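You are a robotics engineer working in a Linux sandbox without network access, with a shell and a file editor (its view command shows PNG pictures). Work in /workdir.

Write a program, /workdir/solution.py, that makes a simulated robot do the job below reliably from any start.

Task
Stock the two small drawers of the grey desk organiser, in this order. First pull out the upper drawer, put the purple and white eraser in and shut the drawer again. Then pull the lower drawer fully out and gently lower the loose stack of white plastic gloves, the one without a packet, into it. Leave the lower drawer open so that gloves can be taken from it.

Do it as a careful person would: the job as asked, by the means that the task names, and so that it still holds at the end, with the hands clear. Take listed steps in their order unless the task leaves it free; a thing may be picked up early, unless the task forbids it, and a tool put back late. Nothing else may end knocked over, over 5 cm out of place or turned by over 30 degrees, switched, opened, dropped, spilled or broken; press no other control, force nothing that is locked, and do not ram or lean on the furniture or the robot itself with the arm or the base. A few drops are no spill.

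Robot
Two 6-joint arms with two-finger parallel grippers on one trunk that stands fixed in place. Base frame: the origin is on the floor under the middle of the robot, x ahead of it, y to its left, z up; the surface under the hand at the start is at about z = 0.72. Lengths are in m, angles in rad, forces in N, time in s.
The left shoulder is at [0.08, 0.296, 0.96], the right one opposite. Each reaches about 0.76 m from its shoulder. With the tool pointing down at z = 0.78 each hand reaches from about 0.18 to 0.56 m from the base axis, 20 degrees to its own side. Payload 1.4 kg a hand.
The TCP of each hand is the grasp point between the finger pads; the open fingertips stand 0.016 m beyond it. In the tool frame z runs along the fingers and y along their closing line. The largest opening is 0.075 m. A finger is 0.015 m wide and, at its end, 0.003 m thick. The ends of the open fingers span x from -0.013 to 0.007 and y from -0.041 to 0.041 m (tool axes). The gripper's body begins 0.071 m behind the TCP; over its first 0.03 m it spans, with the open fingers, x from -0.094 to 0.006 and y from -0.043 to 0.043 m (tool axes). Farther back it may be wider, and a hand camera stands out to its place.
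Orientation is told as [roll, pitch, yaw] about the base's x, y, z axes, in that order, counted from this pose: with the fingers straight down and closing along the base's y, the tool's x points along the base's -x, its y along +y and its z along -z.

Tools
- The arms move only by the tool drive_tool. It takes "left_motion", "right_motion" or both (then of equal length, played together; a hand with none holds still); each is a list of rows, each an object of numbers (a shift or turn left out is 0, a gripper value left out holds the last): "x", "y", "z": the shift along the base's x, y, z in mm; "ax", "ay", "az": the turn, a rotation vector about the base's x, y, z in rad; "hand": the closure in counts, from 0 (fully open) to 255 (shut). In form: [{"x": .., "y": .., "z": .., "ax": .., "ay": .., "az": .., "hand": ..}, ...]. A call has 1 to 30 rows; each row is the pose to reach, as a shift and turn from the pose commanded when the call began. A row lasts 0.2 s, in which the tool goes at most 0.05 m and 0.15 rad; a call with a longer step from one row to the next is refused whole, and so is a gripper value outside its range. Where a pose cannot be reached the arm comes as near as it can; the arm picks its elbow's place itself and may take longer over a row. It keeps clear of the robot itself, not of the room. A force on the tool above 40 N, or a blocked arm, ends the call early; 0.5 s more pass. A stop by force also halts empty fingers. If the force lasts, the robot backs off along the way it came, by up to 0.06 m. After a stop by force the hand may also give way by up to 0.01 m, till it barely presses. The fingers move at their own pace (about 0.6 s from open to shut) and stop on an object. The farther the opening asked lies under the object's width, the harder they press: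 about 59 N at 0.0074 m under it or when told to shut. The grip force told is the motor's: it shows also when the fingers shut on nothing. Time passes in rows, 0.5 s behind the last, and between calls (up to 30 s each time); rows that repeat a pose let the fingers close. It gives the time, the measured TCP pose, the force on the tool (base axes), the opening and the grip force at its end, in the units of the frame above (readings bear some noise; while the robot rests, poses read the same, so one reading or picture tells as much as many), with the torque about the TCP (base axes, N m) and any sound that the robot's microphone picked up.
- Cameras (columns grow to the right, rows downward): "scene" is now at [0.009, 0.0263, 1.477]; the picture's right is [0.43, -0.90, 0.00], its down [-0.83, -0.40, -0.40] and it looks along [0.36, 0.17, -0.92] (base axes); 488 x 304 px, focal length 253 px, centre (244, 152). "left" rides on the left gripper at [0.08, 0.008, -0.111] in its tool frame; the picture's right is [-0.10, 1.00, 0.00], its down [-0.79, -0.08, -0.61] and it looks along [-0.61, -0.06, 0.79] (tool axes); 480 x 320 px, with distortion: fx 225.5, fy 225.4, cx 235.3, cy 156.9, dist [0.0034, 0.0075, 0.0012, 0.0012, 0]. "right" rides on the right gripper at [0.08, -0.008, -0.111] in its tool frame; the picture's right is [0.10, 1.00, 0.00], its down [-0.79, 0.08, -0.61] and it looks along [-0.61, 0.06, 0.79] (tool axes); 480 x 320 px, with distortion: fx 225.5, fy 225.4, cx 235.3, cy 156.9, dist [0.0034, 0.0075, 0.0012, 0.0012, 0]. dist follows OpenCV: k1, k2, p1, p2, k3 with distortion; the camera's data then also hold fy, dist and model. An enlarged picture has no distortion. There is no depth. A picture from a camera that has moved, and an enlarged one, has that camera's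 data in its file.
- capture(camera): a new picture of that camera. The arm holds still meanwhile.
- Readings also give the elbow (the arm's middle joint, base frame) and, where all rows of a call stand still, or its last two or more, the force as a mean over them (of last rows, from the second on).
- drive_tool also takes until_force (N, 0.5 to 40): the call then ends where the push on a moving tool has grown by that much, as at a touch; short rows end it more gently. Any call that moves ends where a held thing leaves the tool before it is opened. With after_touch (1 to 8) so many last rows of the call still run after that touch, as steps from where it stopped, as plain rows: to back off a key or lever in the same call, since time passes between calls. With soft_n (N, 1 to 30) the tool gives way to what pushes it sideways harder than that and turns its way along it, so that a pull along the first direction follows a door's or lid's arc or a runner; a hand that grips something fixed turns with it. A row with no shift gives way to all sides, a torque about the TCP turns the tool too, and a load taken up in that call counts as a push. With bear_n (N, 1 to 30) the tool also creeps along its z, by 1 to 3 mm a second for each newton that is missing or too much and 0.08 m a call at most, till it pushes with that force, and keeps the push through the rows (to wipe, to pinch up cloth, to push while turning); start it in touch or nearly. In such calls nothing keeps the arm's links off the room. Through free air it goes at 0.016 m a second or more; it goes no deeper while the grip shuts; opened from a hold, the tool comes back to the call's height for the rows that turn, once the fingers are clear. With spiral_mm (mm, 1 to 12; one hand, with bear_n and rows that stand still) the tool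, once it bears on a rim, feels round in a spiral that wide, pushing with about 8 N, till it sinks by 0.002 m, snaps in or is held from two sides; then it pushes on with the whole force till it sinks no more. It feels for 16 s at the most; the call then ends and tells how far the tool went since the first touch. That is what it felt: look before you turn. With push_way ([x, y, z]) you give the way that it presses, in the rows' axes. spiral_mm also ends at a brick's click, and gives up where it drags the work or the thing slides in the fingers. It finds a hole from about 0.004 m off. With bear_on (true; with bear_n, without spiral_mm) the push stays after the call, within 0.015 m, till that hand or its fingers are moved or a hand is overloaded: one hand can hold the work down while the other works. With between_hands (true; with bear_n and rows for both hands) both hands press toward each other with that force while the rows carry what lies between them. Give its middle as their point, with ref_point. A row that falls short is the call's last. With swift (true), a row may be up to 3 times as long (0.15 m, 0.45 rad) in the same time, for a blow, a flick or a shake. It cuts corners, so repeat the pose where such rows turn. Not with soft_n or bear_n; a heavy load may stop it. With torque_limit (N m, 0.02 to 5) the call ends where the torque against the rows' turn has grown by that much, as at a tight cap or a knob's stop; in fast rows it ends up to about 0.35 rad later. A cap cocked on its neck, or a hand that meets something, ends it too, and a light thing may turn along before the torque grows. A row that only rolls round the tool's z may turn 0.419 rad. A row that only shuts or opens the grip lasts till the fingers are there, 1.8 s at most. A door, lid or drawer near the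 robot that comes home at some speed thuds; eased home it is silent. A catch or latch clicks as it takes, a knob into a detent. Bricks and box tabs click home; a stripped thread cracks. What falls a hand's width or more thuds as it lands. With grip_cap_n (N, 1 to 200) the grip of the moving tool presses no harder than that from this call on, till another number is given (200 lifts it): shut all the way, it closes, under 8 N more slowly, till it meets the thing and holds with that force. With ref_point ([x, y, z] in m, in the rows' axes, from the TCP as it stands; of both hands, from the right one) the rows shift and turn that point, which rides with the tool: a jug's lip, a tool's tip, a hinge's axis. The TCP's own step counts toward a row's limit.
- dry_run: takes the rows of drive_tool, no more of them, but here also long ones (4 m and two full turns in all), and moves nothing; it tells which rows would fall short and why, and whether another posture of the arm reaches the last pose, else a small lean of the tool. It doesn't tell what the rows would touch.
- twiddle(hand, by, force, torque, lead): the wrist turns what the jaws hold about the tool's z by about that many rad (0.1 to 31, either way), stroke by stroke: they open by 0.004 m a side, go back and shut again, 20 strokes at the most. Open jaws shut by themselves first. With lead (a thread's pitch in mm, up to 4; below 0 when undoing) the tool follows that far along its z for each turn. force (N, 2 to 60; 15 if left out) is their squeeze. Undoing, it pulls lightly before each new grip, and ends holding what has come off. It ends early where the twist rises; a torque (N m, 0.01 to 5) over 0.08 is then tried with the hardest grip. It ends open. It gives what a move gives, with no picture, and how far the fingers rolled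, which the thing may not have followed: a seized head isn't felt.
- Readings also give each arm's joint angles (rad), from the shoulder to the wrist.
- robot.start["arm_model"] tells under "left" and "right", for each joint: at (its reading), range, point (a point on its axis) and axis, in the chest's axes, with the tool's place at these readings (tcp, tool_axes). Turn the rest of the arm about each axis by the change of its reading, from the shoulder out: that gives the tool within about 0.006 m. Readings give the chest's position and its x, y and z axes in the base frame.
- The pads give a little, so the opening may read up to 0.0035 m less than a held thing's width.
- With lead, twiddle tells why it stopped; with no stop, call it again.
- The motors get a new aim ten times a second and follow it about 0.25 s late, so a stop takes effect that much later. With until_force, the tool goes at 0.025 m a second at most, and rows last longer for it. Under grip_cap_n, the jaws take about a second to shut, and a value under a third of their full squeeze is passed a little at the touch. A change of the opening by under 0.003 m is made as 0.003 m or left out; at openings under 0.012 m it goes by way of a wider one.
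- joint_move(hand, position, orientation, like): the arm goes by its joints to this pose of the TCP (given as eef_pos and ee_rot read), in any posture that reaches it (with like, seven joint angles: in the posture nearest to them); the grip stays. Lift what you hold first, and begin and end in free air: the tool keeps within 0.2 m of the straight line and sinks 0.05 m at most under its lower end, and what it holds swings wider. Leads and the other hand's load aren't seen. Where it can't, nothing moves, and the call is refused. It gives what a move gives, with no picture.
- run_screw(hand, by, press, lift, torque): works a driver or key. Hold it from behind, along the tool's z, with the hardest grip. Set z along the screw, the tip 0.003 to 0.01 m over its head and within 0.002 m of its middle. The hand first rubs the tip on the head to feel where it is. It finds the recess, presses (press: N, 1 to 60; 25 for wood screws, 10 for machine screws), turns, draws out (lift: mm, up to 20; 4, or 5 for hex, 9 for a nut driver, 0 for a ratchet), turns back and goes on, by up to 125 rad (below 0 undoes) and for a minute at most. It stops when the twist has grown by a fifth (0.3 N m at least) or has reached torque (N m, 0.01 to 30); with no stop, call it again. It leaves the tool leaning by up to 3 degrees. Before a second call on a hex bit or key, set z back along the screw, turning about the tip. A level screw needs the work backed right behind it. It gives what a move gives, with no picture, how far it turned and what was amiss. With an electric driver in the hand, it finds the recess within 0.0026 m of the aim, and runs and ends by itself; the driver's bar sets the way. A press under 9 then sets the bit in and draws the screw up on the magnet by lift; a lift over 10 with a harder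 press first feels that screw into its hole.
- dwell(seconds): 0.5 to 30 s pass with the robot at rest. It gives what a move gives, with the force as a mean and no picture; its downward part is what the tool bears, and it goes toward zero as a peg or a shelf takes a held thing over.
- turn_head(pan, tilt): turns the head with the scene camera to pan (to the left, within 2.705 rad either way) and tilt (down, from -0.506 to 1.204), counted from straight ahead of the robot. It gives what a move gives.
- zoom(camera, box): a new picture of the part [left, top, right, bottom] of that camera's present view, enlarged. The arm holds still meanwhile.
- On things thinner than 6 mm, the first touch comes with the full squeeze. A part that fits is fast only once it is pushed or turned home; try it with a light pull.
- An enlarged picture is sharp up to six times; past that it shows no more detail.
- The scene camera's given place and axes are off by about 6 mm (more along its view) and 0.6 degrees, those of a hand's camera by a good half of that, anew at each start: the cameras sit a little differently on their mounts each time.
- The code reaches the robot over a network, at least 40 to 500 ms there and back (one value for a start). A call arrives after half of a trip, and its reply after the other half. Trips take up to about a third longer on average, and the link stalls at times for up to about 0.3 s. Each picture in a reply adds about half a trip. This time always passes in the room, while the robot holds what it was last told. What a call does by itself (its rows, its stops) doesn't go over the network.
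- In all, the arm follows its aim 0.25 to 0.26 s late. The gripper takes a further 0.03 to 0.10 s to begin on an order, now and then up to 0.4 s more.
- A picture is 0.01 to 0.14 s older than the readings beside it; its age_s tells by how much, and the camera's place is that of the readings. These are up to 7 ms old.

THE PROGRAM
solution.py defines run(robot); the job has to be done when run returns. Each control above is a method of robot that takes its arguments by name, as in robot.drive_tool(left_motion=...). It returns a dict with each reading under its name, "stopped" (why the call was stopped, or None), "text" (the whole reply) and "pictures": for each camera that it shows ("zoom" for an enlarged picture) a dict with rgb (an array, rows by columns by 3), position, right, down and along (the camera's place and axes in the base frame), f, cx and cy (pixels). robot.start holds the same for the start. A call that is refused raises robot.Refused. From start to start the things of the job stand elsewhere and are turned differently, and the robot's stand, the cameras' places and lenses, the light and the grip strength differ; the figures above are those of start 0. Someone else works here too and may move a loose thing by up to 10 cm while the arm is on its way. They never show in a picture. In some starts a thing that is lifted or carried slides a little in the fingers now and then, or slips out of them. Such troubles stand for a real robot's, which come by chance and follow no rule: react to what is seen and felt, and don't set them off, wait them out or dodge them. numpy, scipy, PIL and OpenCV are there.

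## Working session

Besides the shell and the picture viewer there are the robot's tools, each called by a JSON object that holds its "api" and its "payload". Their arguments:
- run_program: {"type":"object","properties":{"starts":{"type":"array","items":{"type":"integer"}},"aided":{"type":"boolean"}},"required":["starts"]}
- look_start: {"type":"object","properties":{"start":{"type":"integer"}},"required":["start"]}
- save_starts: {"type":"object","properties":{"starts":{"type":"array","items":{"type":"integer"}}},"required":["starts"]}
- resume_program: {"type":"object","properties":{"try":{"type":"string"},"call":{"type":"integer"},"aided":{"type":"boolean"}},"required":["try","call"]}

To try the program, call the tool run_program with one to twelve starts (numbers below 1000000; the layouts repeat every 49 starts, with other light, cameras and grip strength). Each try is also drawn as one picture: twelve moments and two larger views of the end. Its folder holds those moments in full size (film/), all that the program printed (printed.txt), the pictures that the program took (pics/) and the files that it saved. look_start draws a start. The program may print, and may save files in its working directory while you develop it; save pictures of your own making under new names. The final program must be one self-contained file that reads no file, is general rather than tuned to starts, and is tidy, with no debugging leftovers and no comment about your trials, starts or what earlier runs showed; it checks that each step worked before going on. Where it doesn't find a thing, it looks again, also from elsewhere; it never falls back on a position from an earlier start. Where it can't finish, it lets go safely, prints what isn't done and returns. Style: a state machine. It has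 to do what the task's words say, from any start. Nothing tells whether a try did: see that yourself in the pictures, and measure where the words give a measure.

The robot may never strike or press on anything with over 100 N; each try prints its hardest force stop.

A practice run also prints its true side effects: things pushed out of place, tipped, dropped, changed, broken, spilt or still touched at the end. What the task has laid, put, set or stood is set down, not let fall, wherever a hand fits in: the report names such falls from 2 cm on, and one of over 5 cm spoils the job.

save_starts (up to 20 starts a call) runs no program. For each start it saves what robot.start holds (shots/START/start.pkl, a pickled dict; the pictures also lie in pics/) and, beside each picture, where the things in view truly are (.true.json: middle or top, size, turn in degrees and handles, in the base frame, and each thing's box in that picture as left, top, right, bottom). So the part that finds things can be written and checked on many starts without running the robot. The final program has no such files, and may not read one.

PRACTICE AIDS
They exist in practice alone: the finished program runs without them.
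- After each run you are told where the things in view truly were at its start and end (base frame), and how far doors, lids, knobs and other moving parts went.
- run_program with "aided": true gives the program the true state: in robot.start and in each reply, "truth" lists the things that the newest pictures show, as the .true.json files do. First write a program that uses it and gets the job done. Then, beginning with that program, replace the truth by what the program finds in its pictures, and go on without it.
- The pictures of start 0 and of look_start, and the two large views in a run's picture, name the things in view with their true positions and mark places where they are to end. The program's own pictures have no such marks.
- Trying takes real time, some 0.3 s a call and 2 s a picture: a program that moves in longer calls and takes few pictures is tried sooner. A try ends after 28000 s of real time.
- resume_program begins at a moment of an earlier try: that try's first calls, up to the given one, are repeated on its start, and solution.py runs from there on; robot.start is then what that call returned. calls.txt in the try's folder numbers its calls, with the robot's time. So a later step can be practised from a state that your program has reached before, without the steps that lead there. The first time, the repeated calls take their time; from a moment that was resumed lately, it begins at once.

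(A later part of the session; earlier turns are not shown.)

```bash
cd /workdir; cat src/e_arm.py src/f_plan.py
```

```text
# ---------------------------------------------------------------------------------------------
# The arm
# ---------------------------------------------------------------------------------------------

# The flaws that part an arm's readings from the truth, with how large they may be and how much
# they change with the posture: six joint angles, the hand's shift and turn on the wrist, and the
# stand's shift and turn against the organiser.
FLAW_UNITS = np.repeat([DEG, MM, DEG, MM, DEG], [6, 3, 3, 3, 1])
FLAW_SIZES = FLAW_UNITS * (0.8, 0.8, 0.8, 3, 1, 0.5, 5, 2, 9, 0.4, 0.4, 2.5, 10, 10, 2, 1.5)
FLAW_DRIFT = FLAW_UNITS * (0.3, 0.2, 0.2, 0.4, 0.4, 0.4, 0, 0, 0, 0, 0, 0, 2, 2, 1, 0.4)
NO_FLAWS = np.zeros(16)


class Chain:
    """The kinematics of an arm's six turning joints."""

    def __init__(self, model, chest):
        self.joints = [i for i, (low, high) in enumerate(model["range"]) if high > low]
        self.home = np.array(model["at"])[self.joints]
        self.low, self.high = np.array(model["range"])[self.joints].T
        self.low[2] = 0.45      # short of the straight elbow
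        self.points = apply(chest, model["point"])[self.joints]
        axes = np.array(model["axis"])[self.joints] @ chest[:3, :3].T
        self.axes = axes / np.linalg.norm(axes, axis=1, keepdims=True)
        self.crosses = [np.cross(np.eye(3), axis) for axis in self.axes]
        self.tool = chest @ pose(model["tcp"], rot(rotvec(np.array(model["tool_axes"]).T)))

    def unfold(self, angles):
        """The tool's pose, and a point on each joint's axis and that axis."""
        frame, points, axes = np.eye(4), [], []
        for angle, point, axis, cross in zip(angles - self.home, self.points, self.axes, self.crosses):
            points.append(apply(frame, point))
            axes.append(frame[:3, :3] @ axis)
            turn = np.eye(3) + np.sin(angle) * cross + (1 - np.cos(angle)) * cross @ cross
            frame = frame @ pose(point - turn @ point, turn)
        return frame @ self.tool, np.array(points), np.array(axes)

    def jacobian(self, angles):
        tool, points, axes = self.unfold(angles)
        return tool, np.vstack([np.cross(axes, tool[:3, 3] - points).T, axes.T])

    def effects(self, angles):
        """The tool's pose, and how it moves with each flaw: of the joints, the hand, the stand."""
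        tool, jacobian = self.jacobian(angles)
        stand = np.eye(6)[:, [0, 1, 2, 5]]
        stand[:2, 3] = 0.2 - tool[1, 3], tool[0, 3] - 0.6
        return tool, np.hstack([jacobian, np.kron(np.eye(2), tool[:3, :3]), stand])

    def forward(self, angles, flaws=NO_FLAWS):
        tool, effects = self.effects(angles)
        return moved(tool, effects @ flaws)

    def solve(self, target, seed, flaws=NO_FLAWS, margin=0.02):
        """The joint readings that come nearest to the target, and by how much they miss it."""
        angles, weights = np.array(seed, float), np.array([1, 1, 1, 0.15, 0.15, 0.15])
        for _ in range(40):
            tool, effects = self.effects(angles)
            error = between(moved(tool, effects @ flaws), target) * weights
            jacobian, before = effects[:, :6] * weights[:, None], angles
            step = np.linalg.solve(jacobian.T @ jacobian + (1e-6 + 0.3 * error @ error) * np.eye(6),
                                   jacobian.T @ error)
            angles = np.clip(angles + step / max(1, norm(step) / 0.5), self.low + margin, self.high - margin)
            if norm(angles - before) < 1e-4:
                break
        return angles, norm(error)

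    def clears_body(self, angles):
        """Whether the wrist and the hand stay off the block that carries the shoulders."""
        tool, points, _ = self.unfold(angles)
        (x, y, z), hand = points[3], apply(tool, hand_points(0.0))
        return ((x + 0.7 * (z - 0.89) > 0.205 or abs(y) > 0.45)
                and not ((hand[:, 0] < 0.18) & (np.abs(hand[:, 1]) < 0.43) & (hand[:, 2] < 0.89)).any())


def read_pose(reading, side):
    turn = Rotation.from_euler("xyz", reading[side + "_ee_rot"]).as_matrix()
    return pose(reading[side + "_eef_pos"], turn @ TOOL_DOWN)


class Trouble(Exception):
    """A step did not go as it should."""


class Arm:
    """Moves a hand to true poses, in spite of the play and the bending of its joints."""

    PLAY = np.array([4, 10, 7.5, 7, 6, 6]) * 1e-3
    STIFFNESS = np.array([80, 80, 80, 10, 10, 10])      # N m a rad

    def __init__(self, robot, side):
        start = robot.start
        self.robot, self.side = robot, side
        self.chain = Chain(start["arm_model"][side], pose(start["chest position"]))
        self.flaws, self.covariance = NO_FLAWS, np.diag(FLAW_SIZES ** 2)
        self.lead = np.zeros(6)     # commanded joint angles less the read ones
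        self.note(start)
        self.corrected_at = self.angles
        self.lens = View.of(start["pictures"][side])
        self.mount = inverse(read_pose(start, side)) @ self.lens.pose
        self.eye = self.mount       # the camera in the tool frame: as told, and as measured

    def note(self, reading):
        self.opening = reading[self.side + "_width"]
        seed = np.array(reading[self.side + "_joint angles"])[self.chain.joints]
        self.angles = self.chain.solve(read_pose(reading, self.side), seed, margin=-1)[0]

    @property
    def tool(self):
        return self.chain.forward(self.angles, self.flaws)

    @property
    def tip(self):
        return apply(self.tool, TIP)

    @property
    def doubt(self):
        """About how far off the tool's place may be."""
        effects = self.chain.effects(self.angles)[1][:3]
        return 3 * MM + np.sqrt(np.trace(effects @ self.covariance @ effects.T) / 3)

    def correct(self, seen):
        """Learns the flaws from the pose at which the tool is truly seen (a Kalman filter)."""
        tool, effects = self.chain.effects(self.angles)
        prior = self.covariance + np.diag(FLAW_DRIFT ** 2) * min(1, 0.15 + norm(self.angles - self.corrected_at))
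        noise = np.diag(np.repeat([0.2 * MM, 0.06 * DEG], 3) ** 2)
        gain = prior @ effects.T @ np.linalg.inv(effects @ prior @ effects.T + noise)
        self.flaws = self.flaws + gain @ (between(tool, seen) - effects @ self.flaws)
        self.covariance, self.corrected_at = prior - gain @ effects @ prior, self.angles

    def distance_to(self, tool):
        return norm(apply(tool, TIP) - self.tip)

    def posture(self, tool, margin=0.02):
        x, y, _ = tool[:3, 3] - self.chain.points[0]
        return self.chain.solve(tool, [np.arctan2(y, x), 0.8, 1.5, 0.7, 1.57, 0], self.flaws, margin)

    def reaches(self, *tools, margin=0.07):
        postures = (self.posture(tool, margin) for tool in tools)
        return all(miss < 0.3 * MM and self.chain.clears_body(angles) for angles, miss in postures)

    def hides(self, view):
        """The part of a view from afar that the arm may cover."""
        joints = [*self.chain.unfold(self.angles)[1], self.tip]
        mask = np.zeros(view.rgb.shape[:2], np.uint8)
        for point in np.concatenate([np.linspace(*link, 12) for link in zip(joints, joints[1:])]):
            depth = apply(inverse(view.pose), point)[2]
            if depth > 0.1:
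                cv2.circle(mask, tuple(map(int, view.project(point))), int(0.05 * view.f / depth), 1, -1)
        return mask > 0

    def look(self, box=None):
        """A picture from the hand's camera, with the camera's true pose as far as it is known."""
        box = box or (0, 0, *self.lens.rgb.shape[1::-1])
        view = View.of(self.robot.zoom(camera=self.side, box=list(box))["pictures"]["zoom"])
        angles = self.chain.solve(view.pose @ inverse(self.mount), self.angles, margin=-1)[0]
        self.lead = np.clip(self.lead + self.angles - angles, -self.PLAY, self.PLAY)
        self.angles = angles
        return view.at(self.tool @ self.eye)

    def box_round(self, points):
        return self.lens.at(self.tool @ self.eye).box_round(points)

    def send(self, changes, opening=None, **options):
        """One call of the drive."""
        rows = [dict(zip(("x", "y", "z", "ax", "ay", "az"), map(float, np.r_[change[:3] / MM, change[3:]])))
                for change in changes]
        if opening is not None:
            rows[0]["hand"] = int(round(255 * np.clip(1 - opening / MAX_OPENING, 0, 1)))
        reading = self.robot.drive_tool(**{self.side + "_motion": rows}, **options)
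        self.note(reading)
        if reading["stopped"] or any("out of reach" in key for key in reading):
            self.lead = np.zeros(6)
            raise Trouble(f"the hand was stopped: {reading['stopped'] or 'out of reach'}")

    def release(self, opening):
        self.send([np.zeros(6)] * 2, opening)

    def grip(self, force):
        self.send([np.zeros(6)] * 2, 0.0, grip_cap_n=force)
        return self.opening

    def touch_down(self):
        """Lowers the fingertips until they bear lightly on what is under them."""
        for _ in range(3):
            before = self.tip
            self.send([np.zeros(6)] * 8, bear_n=2, push_way=[0, 0, -1])
            self.lead = -self.PLAY * np.sign(self.chain.jacobian(self.angles)[1][2])
            if before[2] - self.tip[2] < 20 * MM:
                return
        raise Trouble("the fingertips found no table")

    @contextmanager
    def pressing(self, force):
        """Presses straight down: each joint is driven ahead by as much as that makes it yield."""
        tool, jacobian = self.chain.jacobian(self.angles)
        change = between(tool, self.chain.forward(self.angles - force * jacobian[2] / self.STIFFNESS))
        shares = np.linspace(0.25, 1, 4)[:, None]
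        self.send(shares * change)
        yield
        self.send(shares * -change)

    def follow(self, targets, opening=None):
        """Leads the tool through the poses, a row for each, with each joint driven past its play."""
        postures = [self.angles]
        for target in targets:
            wanted = self.chain.solve(target, postures[-1], self.flaws)[0]
            change = between(self.chain.forward(postures[-1]), self.chain.forward(wanted))
            count = int(max(norm(change[:3]) / 0.035, norm(change[3:]) / 0.085)) + 1
            postures += list(np.linspace(postures[-1], wanted, count + 1)[1:])
        for first in range(1, len(postures), 30):
            angles, lead, changes = self.angles, self.lead, []
            origin = self.chain.forward(angles + lead)
            for wanted in postures[first:first + 30]:
                angles, lead = wanted, np.clip(lead + 6 * (wanted - angles), -self.PLAY, self.PLAY)
                changes.append(between(origin, self.chain.forward(angles + lead)))
            self.send(changes, opening)
            self.lead = np.clip(angles + lead - self.angles, -self.PLAY, self.PLAY)
            if np.abs(angles - self.angles).max() > 0.15:
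                raise Trouble("the arm fell short")

    def line(self, start, end, step):
        """Poses on a straight line; the tool turns the way its joints allow, and eases in."""
        first, last = self.posture(start)[0], self.posture(end)[0]
        change = between(start, end)
        count = int(max(norm(change[:3]) / step, norm(last - first) / 0.1, norm(change[3:]) / 0.08)) + 1
        shares = np.r_[np.arange(1, count), count - 0.4, count - 0.1, count] / count
        if norm(change[3:]) < 0.3:
            return [moved(start, change * share) for share in shares]
        return [pose(start[:3, 3] + change[:3] * share,
                     self.chain.forward(first + (last - first) * share, self.flaws)[:3, :3])
                for share in shares]

    def go(self, *targets, step=30 * MM, opening=None):
        """Moves straight from pose to pose, by that step a row."""
        corners = [self.tool, *targets]
        self.follow([row for leg in zip(corners, corners[1:]) for row in self.line(*leg, step)], opening)

    def shift(self, shift, step=30 * MM):
        self.go(shifted(self.tool, shift), step=step)


# ---------------------------------------------------------------------------------------------
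# Choosing poses for the hand
# ---------------------------------------------------------------------------------------------

# What the hand keeps off, in the organiser's frame: column, bins and wall.
SOLID_BOXES = [(0, 184, -55, 55, 0, 112.3), (0, 62, -231, -55, 0, 65),
               (62, 184, -231, -55, 0, 112.3), (260, 400, -700, 700, 0, 900)]

# How the eraser is taken: tilt leans the hand along it, offset is from its middle to the tips.
Grasp = namedtuple("Grasp", "tool opening tilt offset")


def lowest(tool, opening):
    return apply(tool, hand_points(round(opening, 3)))[:, 2].min()


def tip_at(point, axes):
    return pose(point - axes @ TIP, axes)


def from_above(yaw=0.0, tilt=0.0, lean=0.0):
    """Fingers down, tilted away from their camera's side and leaning across their opening."""
    return rot(Z * yaw) @ rot(X * lean) @ rot(-Y * tilt) @ TOOL_DOWN


def from_the_front(yaw, pitch):
    """Fingers ahead and pitched down, one above the other."""
    return rot(Z * yaw) @ rot(Y * (pitch - 90 * DEG)) @ rot(-Z * 90 * DEG) @ TOOL_DOWN


def standing(point, axes, opening):
    """The tool over the point, with its lowest fingertip at the point's height."""
    tool = tip_at(point, axes)
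    return shifted(tool, Z * (point[2] - lowest(tool, opening)))


def lookout(tool):
    """The pose, above and behind this one, from which the hand's camera sees where it goes."""
    return shifted(tool, 30 * MM * Z - 55 * MM * tool[:3, 2])


def cheapest_first(costs, limit=np.inf):
    """The ways to choose one key from each of the dicts, by the sum of their costs."""
    ways = [(sum(cost[key] for cost, key in zip(costs, keys)), keys) for keys in product(*costs)]
    return [keys for total, keys in sorted(ways) if total <= limit]


class Planner:
    """Finds poses that the arm reaches and that keep the hand off the organiser."""

    def __init__(self, arm, organiser, outs):
        self.arm, self.organiser, self.outs = arm, organiser, outs
        walls = [np.array(box[:6]) + np.repeat(drawer_frame(drawer, out)[:3, 3] / MM, 2)
                 for drawer, out in outs.items() for box in DRAWER_BOXES[:-1]]
        boxes = np.array(SOLID_BOXES + walls) * MM
        self.low, self.high = boxes[:, 0::2], boxes[:, 1::2]

    def gap(self, points):
        points = apply(inverse(self.organiser), points)[:, None]
        beyond = np.maximum(np.maximum(self.low - points, points - self.high), 0)
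        return float(np.sqrt((beyond ** 2).sum(-1).min()))

    def clear(self, tools, opening, margin):
        return all(self.gap(apply(tool, hand_points(round(opening, 3)))) > margin for tool in tools)

    def allows(self, tools, opening, margin):
        """Whether the hand can come down to each of these poses from above."""
        body = apply(tools[0], hand_points(0.0)[hand_points(0.0)[:, 2] < -60 * MM])
        way = [shifted(tool, Z * height * MM) for height in range(0, 81, 20) for tool in tools]
        return (body[:, 2].min() > TABLE_Z + 18 * MM and self.clear(way[:1], opening, margin)
                and self.arm.reaches(*tools, shifted(tools[0], 50 * MM * Z)) and self.clear(way[1:], opening, margin))

    def grasp(self, eraser, margin, limit=np.inf):
        """The plainest way to take the eraser across its width, or None."""
        x, y, _ = eraser.pose[:3, 3] - self.arm.chain.points[0]
        yaw = np.arctan2(y, x)
        yaw += (heading(eraser.pose) - yaw + np.pi / 2) % np.pi - np.pi / 2
        for flip, tilt, lean, skew, offset in cheapest_first([
                {0: 0, 180: 1}, {22: 0, 12: 2, 30: 4, 0: 6, 38: 12, -12: 14},
                {0: 0, 8: 5, -8: 5, 16: 20, -16: 20}, {0: 0, 20: 16, -20: 16}, {0: 0, 14: 9, -14: 9}], limit):
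            opening = eraser.width + (16 if lean else 22) * MM
            along = rot(Z * (yaw + flip * DEG)) @ X
            axes = from_above(yaw + (flip + skew) * DEG, tilt * DEG, lean * DEG)
            tool = standing(eraser.pose[:3, 3] + along * offset * MM, axes, opening)
            if self.allows([tool, lookout(tool)], opening, margin):
                return Grasp(tool, opening, tilt * DEG, offset * MM)
        return None

    def set_down(self, eraser, grasp, spots, margin):
        """The tool's pose that rests the held eraser on one of the spots, the first if it can."""
        held = inverse(standing(X * grasp.offset, from_above(tilt=grasp.tilt), eraser.width))
        corners = apply(held, list(product((-ERASER_LENGTH / 2, 0, ERASER_LENGTH / 2),
                                           (-eraser.width / 2, eraser.width / 2), (0, eraser.height))))
        opening = eraser.width + 12 * MM
        for spot, turn, more in cheapest_first([
                {index: index for index in range(len(spots))}, {0: 0, -15: 3, 15: 4},
                {0: 0, 8: 5, -8: 5, 16: 12, -16: 12, 24: 20}]):
            axes = from_above(heading(self.organiser) + turn * DEG, grasp.tilt + more * DEG)
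            tool = pose(spots[spot] - axes @ corners.mean(0), axes)
            foot = min(apply(tool, corners)[:, 2].min(), lowest(tool, opening))
            tool = shifted(tool, Z * (spots[spot][2] - foot))
            if self.gap(apply(tool, corners)) > margin and self.allows([tool], opening, margin):
                return tool
        return None

    def pinch(self, point, yaw, openings, margin):
        """The plainest pose and opening to gather cloth at or near the point, or None."""
        for tilt, turn, opening, x, y in cheapest_first([
                {22: 0, 12: 2, 28: 2, 34: 6, 40: 14}, {0: 0, -15: 4, 15: 5, -30: 12, 30: 13},
                {opening: 10 * index for index, opening in enumerate(openings)},
                {0: 0, -15: 11, 15: 11}, {0: 0, -15: 9, 15: 9}]):
            tool = standing(point + np.array([x, y, 0]) * MM, from_above(yaw + turn * DEG, tilt * DEG), opening)
            if self.allows([tool, lookout(tool)], opening, margin):
                return tool, opening
        return None
```

```bash
cd /workdir; cat src/a_geom.py src/b_models.py; cat dev/main.py dev/rec.py dev/build.sh dev/show.py dev/multi.py
```

```text
"""Stocks the two small drawers of the desk organiser with the left hand.

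The job runs as a state machine (class Job). The arm's readings are some millimetres and degrees
off, so the hand is steered by pictures: models of the organiser, the eraser and the fingers are
drawn and aligned with what the cameras show. Lengths are in metres, angles in radians.
"""
from collections import Counter, namedtuple
from contextlib import contextmanager, suppress
from dataclasses import dataclass, replace
from enum import Enum
from functools import lru_cache
from itertools import product

import cv2
import numpy as np
from scipy.optimize import least_squares
from scipy.spatial.transform import Rotation

# ---------------------------------------------------------------------------------------------
# Poses (4 x 4 matrices)
# ---------------------------------------------------------------------------------------------

MM = 0.001
DEG = np.pi / 180
X, Y, Z = np.eye(3)
TOOL_DOWN = np.diag([-1.0, 1.0, -1.0])


def rot(vector):
    return Rotation.from_rotvec(vector).as_matrix()


def rotvec(matrix):
    return Rotation.from_matrix(matrix).as_rotvec()


def pose(position=(0, 0, 0), axes=None):
    result = np.eye(4)
    result[:3, 3] = position
    if axes is not None:
        result[:3, :3] = axes
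    return result


def inverse(frame):
    return pose(-frame[:3, :3].T @ frame[:3, 3], frame[:3, :3].T)


def apply(frame, points):
    return np.asarray(points, float) @ frame[:3, :3].T + frame[:3, 3]


def shifted(frame, shift):
    return pose(frame[:3, 3] + shift, frame[:3, :3])


def between(start, end):
    """The shift and the turn (a rotation vector) that lead from one pose to another."""
    return np.r_[end[:3, 3] - start[:3, 3], rotvec(end[:3, :3] @ start[:3, :3].T)]


def moved(frame, change):
    return pose(frame[:3, 3] + change[:3], rot(change[3:]) @ frame[:3, :3])


def heading(frame):
    return np.arctan2(frame[1, 0], frame[0, 0])


def flat_pose(x, y, z, yaw):
    return pose((x, y, z), rot(Z * yaw))


def norm(vector):
    return float(np.linalg.norm(vector))


# ---------------------------------------------------------------------------------------------
# Shapes of the organiser and of the hand
#
# The organiser's frame has its origin on the table, at the front of the drawers and in their
# middle; x runs into the organiser and z up. Boxes are (x0, x1, y0, y1, z0, z1, tone), in mm.
# ---------------------------------------------------------------------------------------------

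Face = namedtuple("Face", "corners normal shade part")
TABLE, BEYOND, HAND, BODY, UPPER, LOWER = range(6)

TABLE_Z = 0.72
STROKE = 145 * MM
DRAWER_RISE = {LOWER: 0.0, UPPER: 50.7 * MM}
DRAWER_FACE_X = -1 * MM
DRAWER_INNER_Y = 46 * MM
DRAWER_FLOOR_Z = 8 * MM
DRAWER_RIM_Z = 50.6 * MM
LIP_X, LIP_Z = -7 * MM, 49.1 * MM

BODY_BOXES = [
    (0, 184, 52.2, 55, 0, 112.3, 1.0),              # walls of the drawer column
    (0, 184, -54.6, -51.8, 0, 112.3, 1.0),
    (181.2, 184, -231, 55, 0, 112.3, 1.0),          # back wall
    (0.4, 3.2, -51.8, 52.2, 103.3, 112.3, 1.0),     # rail, roof, shelf and base of the column
    (3.2, 181.2, -51.8, 52.2, 103.3, 105.8, 1.0),
    (3.5, 181.2, -51.8, 52.2, 53.2, 55.8, 0.5),
    (0.4, 181.2, -51.8, 52.2, 0, 5.4, 0.8),
    (4, 181.2, -51.8, 52.2, 5.4, 103.3, 0.3),       # the dark inside
    (0.7, 3.3, -228.2, -54.6, 0, 43.5, 1.0),        # walls and floor of the open bins
    (61.5, 63.7, -228.2, -54.6, 0, 49.3, 1.0),
    (116.5, 118.7, -228.2, -54.6, 0, 77.7, 1.0),
    (3.3, 181.2, -228.2, -54.6, 0, 5.4, 0.4),
]
BIN_END_WALL = [(0, 0), (184, 0), (184, 112.3), (10, 43.5), (0, 43.5)]
DRAWER_BOXES = [
    (-7, -0.9, -48.9, 48.9, 47.8, 50.6, 1.2),       # lip
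    (-0.9, 1.4, -48.2, 48.2, 6.1, 50.6, 1.0),       # front, sides and floor
    (1.4, 175, -48.2, -46, 6.1, 50.6, 1.0),
    (1.4, 175, 46, 48.2, 6.1, 50.6, 1.0),
    (1.4, 175, -46, 46, 6.1, 8, 0.7),
]

# Sections of a finger in the tool frame, in mm: z, x0, x1 and y0, y1 beyond half the opening.
FINGER_SECTIONS = [(16, -7.5, 5.4, -0.1, 2.5), (-10.4, -34.4, 4.9, 1.0, 7.6),
                   (-35, -66, 4, 0.7, 18.6), (-50, -94, 4, 0.7, 28), (-71, -94, 4, 0.7, 28)]
# The hand behind its fingers: rail, motor and camera.
HAND_BOXES = [(-94, 6, -47, 47, -100, -71, 0), (-85, -15, -35, 35, -240, -100, 0),
              (-15, 104, -12, 28, -140, -100, 0)]
TIP = np.array([-1.0, 0.0, 16.0]) * MM
MAX_OPENING = 75 * MM


def loft(first, second, part, tone):
    """The faces of the convex solid that joins two polygons."""
    first, second = np.array(first, float) * MM, np.array(second, float) * MM
    middle = (first.mean(0) + second.mean(0)) / 2
    sides = [np.array([first[i - 1], first[i], second[i], second[i - 1]]) for i in range(len(first))]
    faces = []
    for corners in [first, second] + sides:
        normal = np.cross(corners, np.roll(corners, -1, 0)).sum(0)
        normal /= norm(normal)
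        if normal @ (corners.mean(0) - middle) < 0:
            corners, normal = corners[::-1], -normal
        light = 1.0 if part == HAND else 0.72 + 0.28 * normal[2] + 0.1 * abs(normal[0])
        faces.append(Face(corners, normal, tone * light, part))
    return faces


def rectangle(x0, x1, y0, y1, z):
    return [(x0, y0, z), (x1, y0, z), (x1, y1, z), (x0, y1, z)]


def box_faces(boxes, part):
    return [face for *plan, z0, z1, tone in boxes
            for face in loft(rectangle(*plan, z0), rectangle(*plan, z1), part, tone)]


def placed(faces, frame):
    return [face._replace(corners=apply(frame, face.corners), normal=frame[:3, :3] @ face.normal)
            for face in faces]


BODY_FACES = box_faces(BODY_BOXES, BODY) + loft(
    [(x, -231, z) for x, z in BIN_END_WALL], [(x, -228.2, z) for x, z in BIN_END_WALL], BODY, 1.0)
DRAWER_FACES = {drawer: box_faces(DRAWER_BOXES, drawer) for drawer in (UPPER, LOWER)}


def drawer_frame(drawer, out):
    return pose((-out, 0, DRAWER_RISE[drawer]))


def organiser_faces(outs):
    """The organiser with each drawer drawn out by outs[drawer]."""
    return BODY_FACES + [face for drawer, out in outs.items()
                         for face in placed(DRAWER_FACES[drawer], drawer_frame(drawer, out))]


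def finger_faces(opening, margin=0.0):
    half, faces = opening / 2 / MM, []
    for side in (1, -1):
        rings = [rectangle(x0 - margin, x1 + margin, side * (half + y0 - margin),
                           side * (half + y1 + margin), z + margin)
                 for z, x0, x1, y0, y1 in FINGER_SECTIONS]
        for first, second in zip(rings, rings[1:]):
            faces += loft(first, second, HAND, 0.17)
    return faces


def hand_faces(opening, holding=False):
    """What the hand hides from its own camera, with or without the eraser in it."""
    half = max(47, opening / 2 / MM + 30)
    boxes = [(-94, 8, -half, half, -100, -62, 0.17)] + [(-42, 42, -13, 13, -8, 24, 0.17)] * holding
    return finger_faces(opening, 1.0) + box_faces(boxes, HAND)


@lru_cache(maxsize=None)
def hand_points(opening):
    """Points all over the hand, in the tool frame."""
    points = []
    for face in finger_faces(opening) + box_faces(HAND_BOXES, HAND):
        a, b, c, d = face.corners
        count = int(max(norm(b - a), norm(c - d)) / (9 * MM)) + 2
        for start, end in zip(np.linspace(a, b, count), np.linspace(d, c, count)):
            points.extend(np.linspace(start, end, int(norm(end - start) / (9 * MM)) + 2))
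    return np.array(points)


import os,time as _time
def main(robot):
    global locate_organiser
    job=Job(robot); F=open('trace.txt','w')
    def note(*a): print(*a,file=F,flush=True)
    robot.note=note
    def tipO(): return (apply(inverse(job.organiser),job.arm.tip)/MM) if job.organiser is not None else None
    for st in State:
        n=st.name.lower()
        if hasattr(job,n):
            def wrap(f=getattr(job,n),n=n):
                def g():
                    robot.label=' '+n
                    if n!='choose': note('==',n,'call',robot.n,'t',robot.last['time'])
                    try: return f()
                    except Exception as e: note('!!',repr(e)); raise
                return g
            setattr(job,n,wrap())
    lo=locate_organiser
    def fit(view,outs,hand,loose,doubt):
        t0=_time.process_time(); f=lo(view,outs,hand,loose,doubt); t=job.organiser@f.camera@inverse(job.arm.eye); d=between(job.arm.tool,t)
        robot.log[-1].update(fit=f._replace(outs=dict(f.outs))._asdict(),eye=job.arm.eye,guess=view.pose,outs0=dict(outs),loose=loose,opening=job.arm.opening,holding=job.grasp is not None,doubt=doubt)
        u,l=robot.thing('upper org'),robot.thing('lower org')
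        note(robot.n,'fit %.2f'%f.score,'corr',np.round((apply(t,TIP)-job.arm.tip)/MM),'%.1f°'%(norm(d[3:])/DEG),'tip',apply(f.camera@inverse(job.arm.eye),TIP)/MM,'outs',np.array([f.outs[UPPER],f.outs[LOWER]])/MM,*([u.get('now'),l.get('now')] if u and l else []),'%.1fs'%(_time.process_time()-t0))
        return f
    locate_organiser=fit
    ei=job.erasers_in
    def er(view,*a):
        r=ei(view,*a); robot.log[-1].update(view=view.pose,erasers=[x._asdict() for x in r],O=job.organiser,outs=dict(job.outs))
        note(robot.n,'erasers',[(list(np.round(apply(inverse(job.organiser),x.pose[:3,3])/MM).astype(int).tolist()),round(heading(x.pose)/DEG),round(x.width/MM),'mis %.1f'%(x.misfit)) for x in r]); return r
    job.erasers_in=er
    gi=job.gloves_in_view
    def gl(view,by_hand):
        r=gi(view,by_hand); robot.log[-1].update(view=view.pose,O=job.organiser,outs=dict(job.outs),eye=job.arm.eye,opening=job.arm.opening)
        note(robot.n,'gloves',r and (np.round(apply(inverse(job.organiser),r.centre)/MM).tolist(),round(r.yaw/DEG),'a %d cut %.2f'%(r.area*1e4,r.cut))); return r
    job.gloves_in_view=gl
    for n in ('grip','touch_down','release'):
        def wrap(f=getattr(job.arm,n),n=n):
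            def g(*a):
                t=tipO(); r=f(*a); note(robot.n,n,t,'->',tipO(),'w %.1f'%(job.arm.opening/MM),'tilt %d'%(np.arccos(-job.arm.tool[2,2])/DEG)); return r
            return g
        setattr(job.arm,n,wrap())
    if 'tweak' in globals(): tweak(job,robot,note)
    job.run()
import pickle as _pickle, traceback as _tb
np.set_printoptions(precision=1, suppress=True, linewidth=200)
class Recorder:
    def __init__(s, robot):
        s._r=robot; s.start=robot.start; s.Refused=robot.Refused; s.log=[]; s.last=robot.start; s.n=0; s.truth=robot.start.get('truth'); s.label=''; s.calls=[]; s.note=print
    def __getattr__(s, name):
        f=getattr(s._r,name)
        def call(**kw):
            r=f(**kw); s.n+=1
            s.calls.append((name,kw,{a:b for a,b in r.items() if a not in('pictures','truth','text')}))
            if r.get('truth'): s.truth=r['truth']
            if 'left_eef_pos' in r: s.last=r
            for k,p in (r.get('pictures') or {}).items():
                s.log.append(dict(tag='%d%s'%(s.n,s.label),pic=p,camera=kw.get('camera'),state={a:b for a,b in s.last.items() if a not in('pictures','truth','arm_model')},truth=r.get('truth')))
            extra={k:v for k,v in r.items() if not k.startswith(('left_','right_','chest','head','text','truth','pictures','time','stopped','taken','stops so far','left joints allow','right joints allow')) and 'has an f' not in k}
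            if (extra or r.get('stopped')) and name!='dry_run': s.note('  call',s.n,name,r.get('stopped'),str(extra)[:200])
            return r
        return call
    def thing(s,name):
        for t in s.truth or []:
            if t['name'].startswith(name): return t
    def save(s):
        _pickle.dump(s.log,open('log.pkl','wb')); _pickle.dump(s.calls,open('calls.pkl','wb')); _pickle.dump(dict(s.start),open('start.pkl','wb'))
def run(robot):
    rec=Recorder(robot)
    try: main(rec)
    except Exception: print(_tb.format_exc()[-900:])
    finally: rec.save()
#!/bin/bash
# build.sh [tail files...]
cd /workdir; cat src/*.py "$@" > solution.py; python3 -c "import ast;ast.parse(open('solution.py').read())" && wc -l solution.py
# show.py run [tags or index range] : sheet of logged pictures with fitted overlay
import sys; sys.path.insert(0,'/workdir/dev')
from mods import *
import argparse
p=argparse.ArgumentParser(); p.add_argument('run'); p.add_argument('-i',default=':'); p.add_argument('-c',type=int,default=3); p.add_argument('-s',type=float,default=1.0); p.add_argument('-o',action='store_true'); a=p.parse_args()
L=pickle.load(open(f'/workdir/runs/{a.run}/log.pkl','rb'))
L=eval(f'L[{a.i}]') if ':' in a.i else [L[int(i)] for i in a.i.split(',')]
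ims=[]
for e in L:
    v=View.of(e['pic'])
    if a.o and 'fit' in e: ims.append(overlay(v.at(e['fit']['camera']),organiser_faces(e['fit']['outs']),1))
    else: ims.append(np.clip(v.rgb*(230/np.percentile(v.rgb,99.5)),0,255))
sheet(ims,'/workdir/tmp/a.png',a.c,a.s,[e['tag'] for e in L])
# multi.py runprefix slice scale [starts]: one row per start
import sys,glob; sys.path.insert(0,'/workdir/dev')
from mods import *
ims=[];lab=[];rows=[]
for d in sorted(glob.glob(f'/workdir/runs/{sys.argv[1]}_start*'),key=lambda s:int(s.split('start')[1])):
    if len(sys.argv)>4 and d.split('start')[1] not in sys.argv[4].split(','): continue
    L=pickle.load(open(d+'/log.pkl','rb')); a=sys.argv[2]
    L=eval(f'L[{a}]') if ':' in a else [L[int(i)] for i in a.split(',')]
    rows.append([(np.clip(e['pic']['rgb']*(230/np.percentile(e['pic']['rgb'],99.5)),0,255),d.split('start')[1]+':'+e['tag']) for e in L])
n=max(map(len,rows))
for r in rows:
    for im,l in r+[(np.zeros((8,8,3)),'')]*(n-len(r)): ims.append(im); lab.append(l)
sheet(ims,'/workdir/tmp/a.png',n,float(sys.argv[3]),lab)
```

```bash
cd /workdir; cat src/c_vision.py src/d_find.py
```

```text
# ---------------------------------------------------------------------------------------------
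# Drawing the shapes and aligning them with pictures
# ---------------------------------------------------------------------------------------------

@dataclass
class View:
    """A picture without distortion; the axes of its pose are right, down and along the view."""
    rgb: np.ndarray
    pose: np.ndarray
    f: float
    cx: float
    cy: float

    @classmethod
    def of(cls, picture):
        axes = np.array([picture["right"], picture["down"], picture["along"]]).T
        return cls(picture["rgb"], pose(picture["position"], rot(rotvec(axes))),
                   picture["f"], picture["cx"], picture["cy"])

    def at(self, camera):
        return replace(self, pose=camera)

    def scaled(self, factor):
        rgb = cv2.resize(self.rgb, None, fx=factor, fy=factor, interpolation=cv2.INTER_AREA)
        return View(rgb, self.pose, self.f * factor, self.cx * factor, self.cy * factor)

    def project(self, points):
        local = apply(inverse(self.pose), points)
        return local[..., :2] / np.maximum(local[..., 2:], MM) * self.f + (self.cx, self.cy)

    def rays(self, pixels):
        plane = (np.asarray(pixels, float) - (self.cx, self.cy)) / self.f
        return np.concatenate([plane, np.ones_like(plane[..., :1])], -1) @ self.pose[:3, :3].T

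    def at_height(self, pixels, z):
        """Where the pixels' rays meet the level z."""
        rays = self.rays(pixels)
        return self.pose[:3, 3] + rays * (z - self.pose[2, 3]) / np.minimum(rays[..., 2:], -0.02)

    def shows(self, pixels):
        return ((pixels >= 0) & (pixels < self.rgb.shape[1::-1])).all(-1)

    def box_round(self, points):
        """The smallest part of the picture, of its own shape, that takes in the points."""
        size = np.array(self.rgb.shape[1::-1])
        pixels = np.clip(self.project(points), 0, size)
        half = size / 2 * np.clip((np.ptp(pixels, axis=0) / size).max(), 1 / 6, 1)
        middle = np.clip((pixels.min(0) + pixels.max(0)) / 2, half, size - half)
        return [int(value) for value in np.r_[middle - half, middle + half]]


Drawing = namedtuple("Drawing", "shade nearness part")
Fit = namedtuple("Fit", "camera outs score")


def draw(faces, view, fine=2, table=True):
    """Draws faces as the view would show them: brightness, inverse depth and part, by pixel."""
    height, width = view.rgb.shape[:2]
    u = (((np.arange(width * fine) + 0.5) / fine - view.cx) / view.f).astype(np.float32)
    v = (((np.arange(height * fine) + 0.5) / fine - view.cy) / view.f).astype(np.float32)
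    axes, origin = view.pose[:3, :3], view.pose[:3, 3]

    def ramp(normal, a, b):
        normal = normal.astype(np.float32)
        return normal[0] * a[None, :] + (normal[1] * b + normal[2])[:, None]

    nearness = np.zeros((len(v), len(u)), np.float32)
    part = np.full(nearness.shape, BEYOND, np.uint8)
    shade = np.full(nearness.shape, 0.3 if table else 0.8, np.float32)
    if table:
        nearness = np.maximum(ramp(-axes[2] / origin[2], u, v), 0)
        part[(nearness > 0) & (ramp(axes[0], u, v) < nearness * (0.2 - origin[0]))] = TABLE
    for face in faces:
        distance = face.normal @ (face.corners[0] - origin)
        if distance > -1e-6:
            continue
        corners = (face.corners - origin) @ axes
        columns, rows = slice(None), slice(None)
        if corners[:, 2].min() > 5 * MM:
            plane = corners[:, :2] / corners[:, 2:]
            columns = slice(*np.searchsorted(u, [plane[:, 0].min(), plane[:, 0].max()]))
            rows = slice(*np.searchsorted(v, [plane[:, 1].min(), plane[:, 1].max()]))
        a, b = u[columns], v[rows]
        near = ramp(face.normal @ axes / distance, a, b)
        inside = near > nearness[rows, columns]
        for side in np.cross(corners, np.roll(corners, -1, 0)).astype(np.float32):
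            inside &= (side[0] * a)[None, :] <= -(side[1] * b + side[2])[:, None]
        np.copyto(nearness[rows, columns], near, where=inside)
        shade[rows, columns][inside] = face.shade
        part[rows, columns][inside] = face.part
    return Drawing(cv2.resize(shade, (width, height), interpolation=cv2.INTER_AREA),
                   nearness[::fine, ::fine].copy(), part[::fine, ::fine].copy())


def blur(image, sigma):
    return cv2.GaussianBlur(image, (0, 0), sigma)


def grown(image, radius):
    kernel = cv2.getStructuringElement(cv2.MORPH_ELLIPSE, (2 * radius + 1, 2 * radius + 1))
    if image.dtype == bool:
        return cv2.dilate(image.astype(np.uint8), kernel) > 0
    return cv2.dilate(image, kernel)


def slope(image):
    return np.stack([cv2.Sobel(image, -1, 1, 0, ksize=1), cv2.Sobel(image, -1, 0, 1, ksize=1)], -1) / 2


def edge_field(level, sigma):
    """Brightness gradients, evened out so that faint and strong edges count alike."""
    gradient = slope(blur(level, sigma)) * (2.5 * sigma)
    return gradient / np.sqrt(blur((gradient ** 2).sum(2), 2 * sigma) + 0.03 ** 2)[..., None]


def seen_edges(view, sigma):
    grey = view.rgb.astype(np.float32).mean(2)
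    return edge_field(np.log(grey + 0.15 * np.percentile(grey, 90) + 3), sigma)


def drawn_edges(drawing, sigma):
    return edge_field(np.log(drawing.shade + 0.12), sigma)


def owned_by(part, drawing, radius):
    """Where the nearest thing within the radius, whose edge is the one seen, is that part."""
    own = np.where(drawing.part == part, drawing.nearness, 0)
    return grown(own, radius) >= grown(drawing.nearness, radius)


class Comparison:
    """How the edges of a drawing lie to those of a picture, and how they move with the camera."""

    def __init__(self, view, seen, drawing, sigma, hidden):
        drawn, radius = drawn_edges(drawing, sigma), int(2 * sigma + 1)
        power = (drawn ** 2).sum(2)
        agreement = blur((drawn * seen).sum(2), 2 * sigma) / np.sqrt(
            (blur(power, 2 * sigma) + 0.02) * (blur((seen ** 2).sum(2), 2 * sigma) + 0.02))
        used = ~grown(hidden, radius + 1) & (blur(power, sigma) > 0.15)
        used[:radius] = used[-radius:] = used[:, :radius] = used[:, -radius:] = False
        self.pixels = rows, columns = np.nonzero(used)
        a, b = (columns + 0.5 - view.cx) / view.f, (rows + 0.5 - view.cy) / view.f
        near, zero = grown(drawing.nearness, radius)[self.pixels], np.zeros(len(a))
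        flow = view.f * np.stack([np.stack([-near, zero, a * near, a * b, -1 - a * a, b], 1),
                                  np.stack([zero, -near, b * near, 1 + b * b, -a * b, -a], 1)], 1)
        self.jacobian = -slope((drawn + seen) / 2)[self.pixels] @ flow
        self.residual = (seen - drawn)[self.pixels]
        self.agreement = agreement[self.pixels]
        self.weight = np.clip(self.agreement, 0, 1) ** 2 / (4 * sigma ** 2)
        self.score = float(self.agreement.sum() / max(len(a), 200))
        self.radius = radius

    def step(self, jacobian, offset, spread):
        """The change that fits best, for unknowns that are offset from a guess of that spread."""
        weighted = (jacobian * self.weight[:, None, None]).reshape(-1, len(spread)).T
        prior = np.asarray(spread, float) ** -2
        return 1.3 * np.linalg.solve(weighted @ jacobian.reshape(-1, len(spread)) + np.diag(prior),
                                     weighted @ self.residual.ravel() - prior * offset)


def stepped(camera, step):
    return camera @ pose(step[:3], rot(step[3:6]))


def offset_from(guess, camera):
    return between(np.eye(4), inverse(guess) @ camera)


SURE_FIT, FAIR_FIT, POOR_FIT = 0.68, 0.52, 0.38
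# Scale of the picture, blur in pixels and number of steps, from rough to fine.
ROUGH_TO_FINE = ((0.25, 1.5, 6), (0.5, 1.5, 5), (1, 1.5, 4), (1, 0.9, 4))


def align_organiser(view, outs, hand=(), loose=(), levels=ROUGH_TO_FINE, spread=(0.01, 0.04)):
    """Refines the view's pose in the organiser's frame, and how far the loose drawers are out.

    hand holds the faces, in the camera's frame, that travel with the camera and hide the view.
    """
    camera, outs = view.pose, dict(outs)
    spreads = [spread[0]] * 3 + [spread[1]] * 3 + [0.02] * len(loose)
    for factor, sigma, count in levels:
        small = view.scaled(factor)
        seen = seen_edges(small, sigma)
        for _ in range(count):
            drawing = draw(organiser_faces(outs) + placed(hand, camera), small.at(camera))
            match = Comparison(small, seen, drawing, np.hypot(sigma, 0.6 * factor),
                               np.isin(drawing.part, (HAND, BEYOND)))
            slide = match.jacobian[..., :3] @ camera[0, :3]
            slides = [slide * owned_by(drawer, drawing, match.radius)[match.pixels][:, None] for drawer in loose]
            step = match.step(np.dstack([match.jacobian] + slides),
                              np.r_[offset_from(view.pose, camera), np.zeros(len(loose))], spreads)
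            camera = stepped(camera, step)
            for drawer, change in zip(loose, step[6:]):
                outs[drawer] = float(np.clip(outs[drawer] + change, -3 * MM, STROKE + 5 * MM))
            if np.abs(np.r_[step[:3], step[3:6] * 0.15, step[6:]]).max() < 0.04 * MM / factor:
                break
    return Fit(camera, outs, match.score)


def search_organiser(view, outs, hand, loose, spread, random):
    """Like align_organiser, but rough and not led astray by like edges: a crowd of poses evolves."""
    small, size, count = view.scaled(0.5), 300, 300
    covered = grown(draw(placed(hand, view.pose), small, 1).part == HAND, 2)
    covered[[0, -1]] = covered[:, [0, -1]] = True
    seen = seen_edges(small, 1.3) @ (1, 1j) * ~covered
    drawing = draw(organiser_faces(outs), small)
    drawn = drawn_edges(drawing, 1.3) @ (1, 1j)
    power = np.abs(drawn) ** 2 * ~(covered | grown(drawing.part == BEYOND, 4) | ~grown(drawing.part >= BODY, 4))
    if not power.any():
        return Fit(view.pose, outs, 0.0)
    picks = np.unravel_index(random.choice(power.size, count, p=power.ravel() / power.sum()), power.shape)
    points = small.at(np.eye(4)).rays(np.c_[picks[::-1]] + 0.5) / grown(drawing.nearness, 4)[picks][:, None]
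    ways = np.conj(drawn[picks]) / np.abs(drawn[picks]) / count
    owners = np.reshape([owned_by(drawer, drawing, 4)[picks] for drawer in loose], (-1, count))
    spreads = np.array([spread] * 3 + [3.5 * spread] * 3 + [0.012] * len(loose))

    def merit(crowd):
        steps = crowd * spreads
        local = (points - steps[:, None, :3] - (steps[:, 6:] @ owners)[..., None] * view.pose[0, :3])
        x, y, z = np.moveaxis(local @ rot(steps[:, 3:6]), 2, 0)
        scale = small.f / np.maximum(z, MM)
        rows = np.clip(y * scale + small.cy, 0, seen.shape[0] - 1).astype(int)
        columns = np.clip(x * scale + small.cx, 0, seen.shape[1] - 1).astype(int)
        return (seen[rows, columns] @ ways).real - 0.004 * (crowd ** 2).sum(1)

    crowd = random.normal(size=(size, len(spreads))) * np.sqrt(np.linspace(0, 1.3, size))[:, None]
    merits = merit(crowd)
    for _ in range(55):
        leaders = crowd[random.choice(np.argsort(-merits)[:size // 5], size)]
        trial = (crowd + random.uniform(0.3, 1, (size, 1)) * (leaders - crowd)
                 + random.uniform(0.1, 0.7, (size, 1)) * (random.permutation(crowd) - random.permutation(crowd)))
        tried = merit(trial)
        crowd, merits = np.where((tried > merits)[:, None], trial, crowd), np.maximum(tried, merits)
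    step = crowd[merits.argmax()] * spreads
    slid = {drawer: outs[drawer] + change for drawer, change in zip(loose, step[6:])}
    return Fit(stepped(view.pose, step), {**outs, **slid}, merits.max())


def locate_organiser(view, outs, hand, loose, doubt):
    """The best alignment from a pose that is that unsure; it goes on till one is found twice."""
    random = np.random.default_rng(0)
    best = align_organiser(view, outs, hand, loose)
    for width in (2, 2, 4, 3, 8):
        if best.score > SURE_FIT:
            break
        fit = search_organiser(view, outs, hand, loose, width * doubt, random)
        fit = search_organiser(view.at(fit.camera), fit.outs, hand, loose, 5 * MM, random)
        fit = align_organiser(view.at(fit.camera), fit.outs, hand, loose, ROUGH_TO_FINE[2:])
        again = norm(fit.camera[:3, 3] - best.camera[:3, 3]) < 2 * MM
        best = max(best, fit, key=lambda item: item.score)
        if again and best.score > (FAIR_FIT if width == 2 else POOR_FIT):
            break
    return best


def aim_at_organiser(view, outs, reach, rolls):
    """Turns the view's pose, by up to reach, so that the organiser lies roughly where it is seen."""
    distance = norm(view.pose[:3, 3] - (0.05, -0.05, 0.05))
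    small = view.scaled(min(1.0, max(90, 330 * distance) / view.f))
    margin = int(reach * small.f)
    seen = cv2.copyMakeBorder(seen_edges(small, 1.2), *[margin] * 4, cv2.BORDER_CONSTANT)
    best = (-np.inf, view.pose)
    for roll in rolls:
        camera = view.pose @ pose(axes=rot(Z * roll))
        drawing = draw(organiser_faces(outs), small.at(camera))
        rows, columns = np.nonzero(drawing.part >= BODY)
        if len(rows) < 50:
            continue
        drawn = drawn_edges(drawing, 1.2) * ~grown(drawing.part == BEYOND, 2)[..., None]
        _, peak, _, (x, y) = cv2.minMaxLoc(cv2.matchTemplate(seen, drawn, cv2.TM_CCORR))
        peak /= (drawn ** 2).sum() + 50
        if peak > best[0]:
            drawn_ray = np.array([columns.mean() - small.cx, rows.mean() - small.cy, small.f])
            seen_ray = drawn_ray + (x - margin, y - margin, 0)
            turn = np.cross(seen_ray, drawn_ray) / norm(seen_ray) / norm(drawn_ray)
            best = (peak, camera @ pose(axes=rot(turn)))
    return best


def align_fingers(view, opening):
    """Refines the pose of a hand's camera in the tool frame by the outline of the fingers."""
    faces, camera = finger_faces(opening), view.pose
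    for factor, sigma, count in ((0.125, 2, 6), (0.25, 2, 6), (0.5, 2, 6), (1, 2, 5), (1, 1.2, 5)):
        small = view.scaled(factor)
        seen = seen_edges(small, sigma)
        for _ in range(count):
            drawing = draw(faces, small.at(camera), table=False)
            hidden = np.zeros(drawing.part.shape, bool)
            hidden[max(0, int(small.at(camera).project(-35 * MM * Z)[1])):] = True
            match = Comparison(small, seen, drawing, np.hypot(sigma, 0.6 * factor), hidden)
            camera = stepped(camera, match.step(match.jacobian, offset_from(view.pose, camera),
                                                [0.005, 0.005, 0.01, 0.001, 0.001, 0.002]))
    return Fit(camera, {}, match.score)


# ---------------------------------------------------------------------------------------------
# Finding the things
# ---------------------------------------------------------------------------------------------

ERASER_LENGTH = 62 * MM
ERASER_SECTIONS = [(21.5 * MM, 12 * MM), (12 * MM, 21.5 * MM)]    # lying flat, lying on an edge
SLEEVE_LENGTH = 37 * MM
SLEEVE_OFFSET = 11 * MM         # from the middle of the sleeve to that of the eraser

# An eraser's pose is at the middle of its foot.
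Eraser = namedtuple("Eraser", "pose width height misfit")
# Of a white thing on the table: cut is the hidden share of its outline, printed the coloured share.
Sheet = namedtuple("Sheet", "centre yaw area points cut printed")


def find_organiser(view, outs):
    """Searches the table before the robot for the organiser; gives its pose and the fit's score."""
    def settled(seed, camera):
        found = view.pose @ inverse(camera)
        middle = np.array([0.09, -0.09, 0.05])
        x, y, _ = view.at_height(view.project(apply(found, middle)), seed[2, 3] + middle[2])
        return flat_pose(x, y, seed[2, 3], heading(found)) @ pose(middle * (-1, -1, 0))

    def aimed(seed, reach, rolls=(0,)):
        peak, camera = aim_at_organiser(view.at(inverse(seed) @ view.pose), outs, reach, rolls)
        return peak, settled(seed, camera)

    seeds = [aimed(flat_pose(x, y, TABLE_Z, yaw * DEG), 0.2)
             for x in (0.5, 0.68) for y in (0.05, 0.3) for yaw in (-30, -15, 0, 15, 30)]
    best = (None, 0.0)
    for _, seed in sorted(seeds, key=lambda item: -item[0])[:4]:
        seed = aimed(seed, 0.04, (-5 * DEG, 0, 5 * DEG))[1]
        fit = align_organiser(view.at(inverse(seed) @ view.pose), outs, spread=(0.05, 0.05))
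        if fit.score > best[1]:
            best = (settled(seed, fit.camera), fit.score)
        if fit.score > 0.55:
            break
    return best


def true_colours(view):
    """Red, green and blue without the camera's colour cast; most of the room is grey."""
    rgb = blur(view.rgb.astype(np.float32), 0.6) + 1
    cast = np.median((rgb / rgb.mean(2, keepdims=True)).reshape(-1, 3), axis=0)
    return np.moveaxis(rgb / cast, 2, 0)


def patches(mask, least):
    count, labels, stats, _ = cv2.connectedComponentsWithStats(mask.astype(np.uint8))
    return [labels == label for label in range(1, count) if stats[label, cv2.CC_STAT_AREA] >= least]


def pixels_of(patch):
    return np.argwhere(patch)[:, ::-1] + 0.5


def sleeve_corners(frame, width, height, camera):
    """The corners of those purple faces of the eraser that face the camera."""
    side = apply(inverse(frame), camera)[1]
    section = [(-width / 2, height), (width / 2, height)]
    if abs(side) > width / 2:
        section.append((np.sign(side) * width / 2, 0))
    return apply(frame, [(x, y, z) for x in (-SLEEVE_LENGTH / 2, SLEEVE_LENGTH / 2) for y, z in section])


def fit_eraser(view, patch, floor, doubt):
    """Lays the sleeve's outline on a purple patch; doubt is how unsure the camera's height is."""
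    angles = np.arange(32) * np.pi / 16
    ways = np.array([np.cos(angles), np.sin(angles)])
    pixels, camera = pixels_of(patch), view.pose[:3, 3]
    outline = (pixels @ ways).max(0) + 0.3
    plan = view.at_height(pixels, floor + 10 * MM)[:, :2]
    axis = np.linalg.eigh(np.cov(plan.T))[1][:, 1]
    scale = norm(camera - (*plan.mean(0), floor)) / view.f
    noise = 0.4 * MM + 0.5 * scale

    def misfits(guess, width, height):
        x, y, lift, yaw = guess
        corners = sleeve_corners(flat_pose(x, y, floor - lift, yaw), width, height, camera)
        gaps = ((view.project(corners) @ ways).max(0) - outline) * scale
        return np.r_[gaps / noise / 2, lift / doubt]

    fits = [(least_squares(misfits, [*plan.mean(0), 0, np.arctan2(axis[1], axis[0]) + turn], args=section,
                           x_scale=[MM, MM, MM, 0.03], max_nfev=25), section)
            for section in ERASER_SECTIONS for turn in (0, np.pi / 2)]
    fit, (width, height) = min(fits, key=lambda item: item[0].cost + (item[1][0] < item[1][1]))
    x, y, lift, yaw = fit.x

    def brightness(end):
        spot = apply(flat_pose(x, y, floor - lift, yaw), (end * (SLEEVE_LENGTH / 2 + SLEEVE_OFFSET), 0, height))
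        return cv2.getRectSubPix(view.rgb, (3, 3), tuple(map(float, view.project(spot) - 0.5))).mean()

    frame = flat_pose(x, y, floor, yaw) @ pose(X * SLEEVE_OFFSET * max((1, -1), key=brightness))
    return Eraser(frame, width, height, float(np.sqrt(np.mean(fit.fun ** 2)) * 2))


def find_erasers(view, floor, doubt):
    """The purple patches that fit the eraser, if it lies at that height; the best come first."""
    red, green, blue = true_colours(view)
    level = green + 0.08 * np.percentile(green, 98) + 3
    purple = (blue - green > 0.15 * level) & (red - green > 0.04 * level)
    core = (blue - green > 0.28 * level) & (red - green > 0.12 * level) & (blue - green < 4 * (red - green))
    found = []
    for patch in patches(grown(purple, 2), 40):
        patch &= purple
        if (patch & core).sum() < max(8, 0.25 * patch.sum()):
            continue
        patch &= blue - green > 0.4 * np.percentile((blue - green)[patch], 70)
        middle = view.at_height(pixels_of(patch).mean(0), floor)
        area = patch.sum() * (norm(middle - view.pose[:3, 3]) / view.f) ** 2
        cut = patch[[0, -1]].any() or patch[:, [0, -1]].any()
        if 200 * MM ** 2 < area < 2500 * MM ** 2 and not cut:
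            found.append(fit_eraser(view, patch, floor, doubt))
    return sorted(found, key=lambda eraser: eraser.misfit)


def white_on(view, table):
    """Where something white is seen in the part of the view that should show the table."""
    _, green, blue = true_colours(view)
    dark = np.percentile(green[table], 20) if table.any() else 0
    bright = green > max(1.6 * dark, dark + 0.35 * (np.percentile(green, 99) - dark))
    return grown(~grown(~(table & bright & (blur(blue - 0.92 * green, 1.5) > 0)), 1), 1)


def find_sheets(view, table, least):
    """The white things of at least that area, as they would lie if flat on the table."""
    _, green, blue = true_colours(view)
    hidden = ~table
    hidden[[0, -1]] = hidden[:, [0, -1]] = True
    found = []
    for patch in patches(white_on(view, table), 30):
        points = view.at_height(pixels_of(patch), TABLE_Z + 4 * MM)
        areas = apply(inverse(view.pose), points)[:, 2] ** 3 / view.f ** 2 / (view.pose[2, 3] - TABLE_Z)
        if areas.sum() < least:
            continue
        tint = (blue[patch] - green[patch]) / green[patch]
        yaw = cv2.minAreaRect((points[:, :2] / MM).astype(np.float32))[2] * DEG
        outline = patch & grown(~patch | hidden, 1)
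        found.append(Sheet(np.average(points, 0, areas), (yaw + np.pi / 4) % (np.pi / 2) - np.pi / 4,
                           float(areas.sum()), points, np.mean(grown(hidden, 2)[outline]),
                           np.mean(tint > np.median(tint) + 0.08)))
    return found
```

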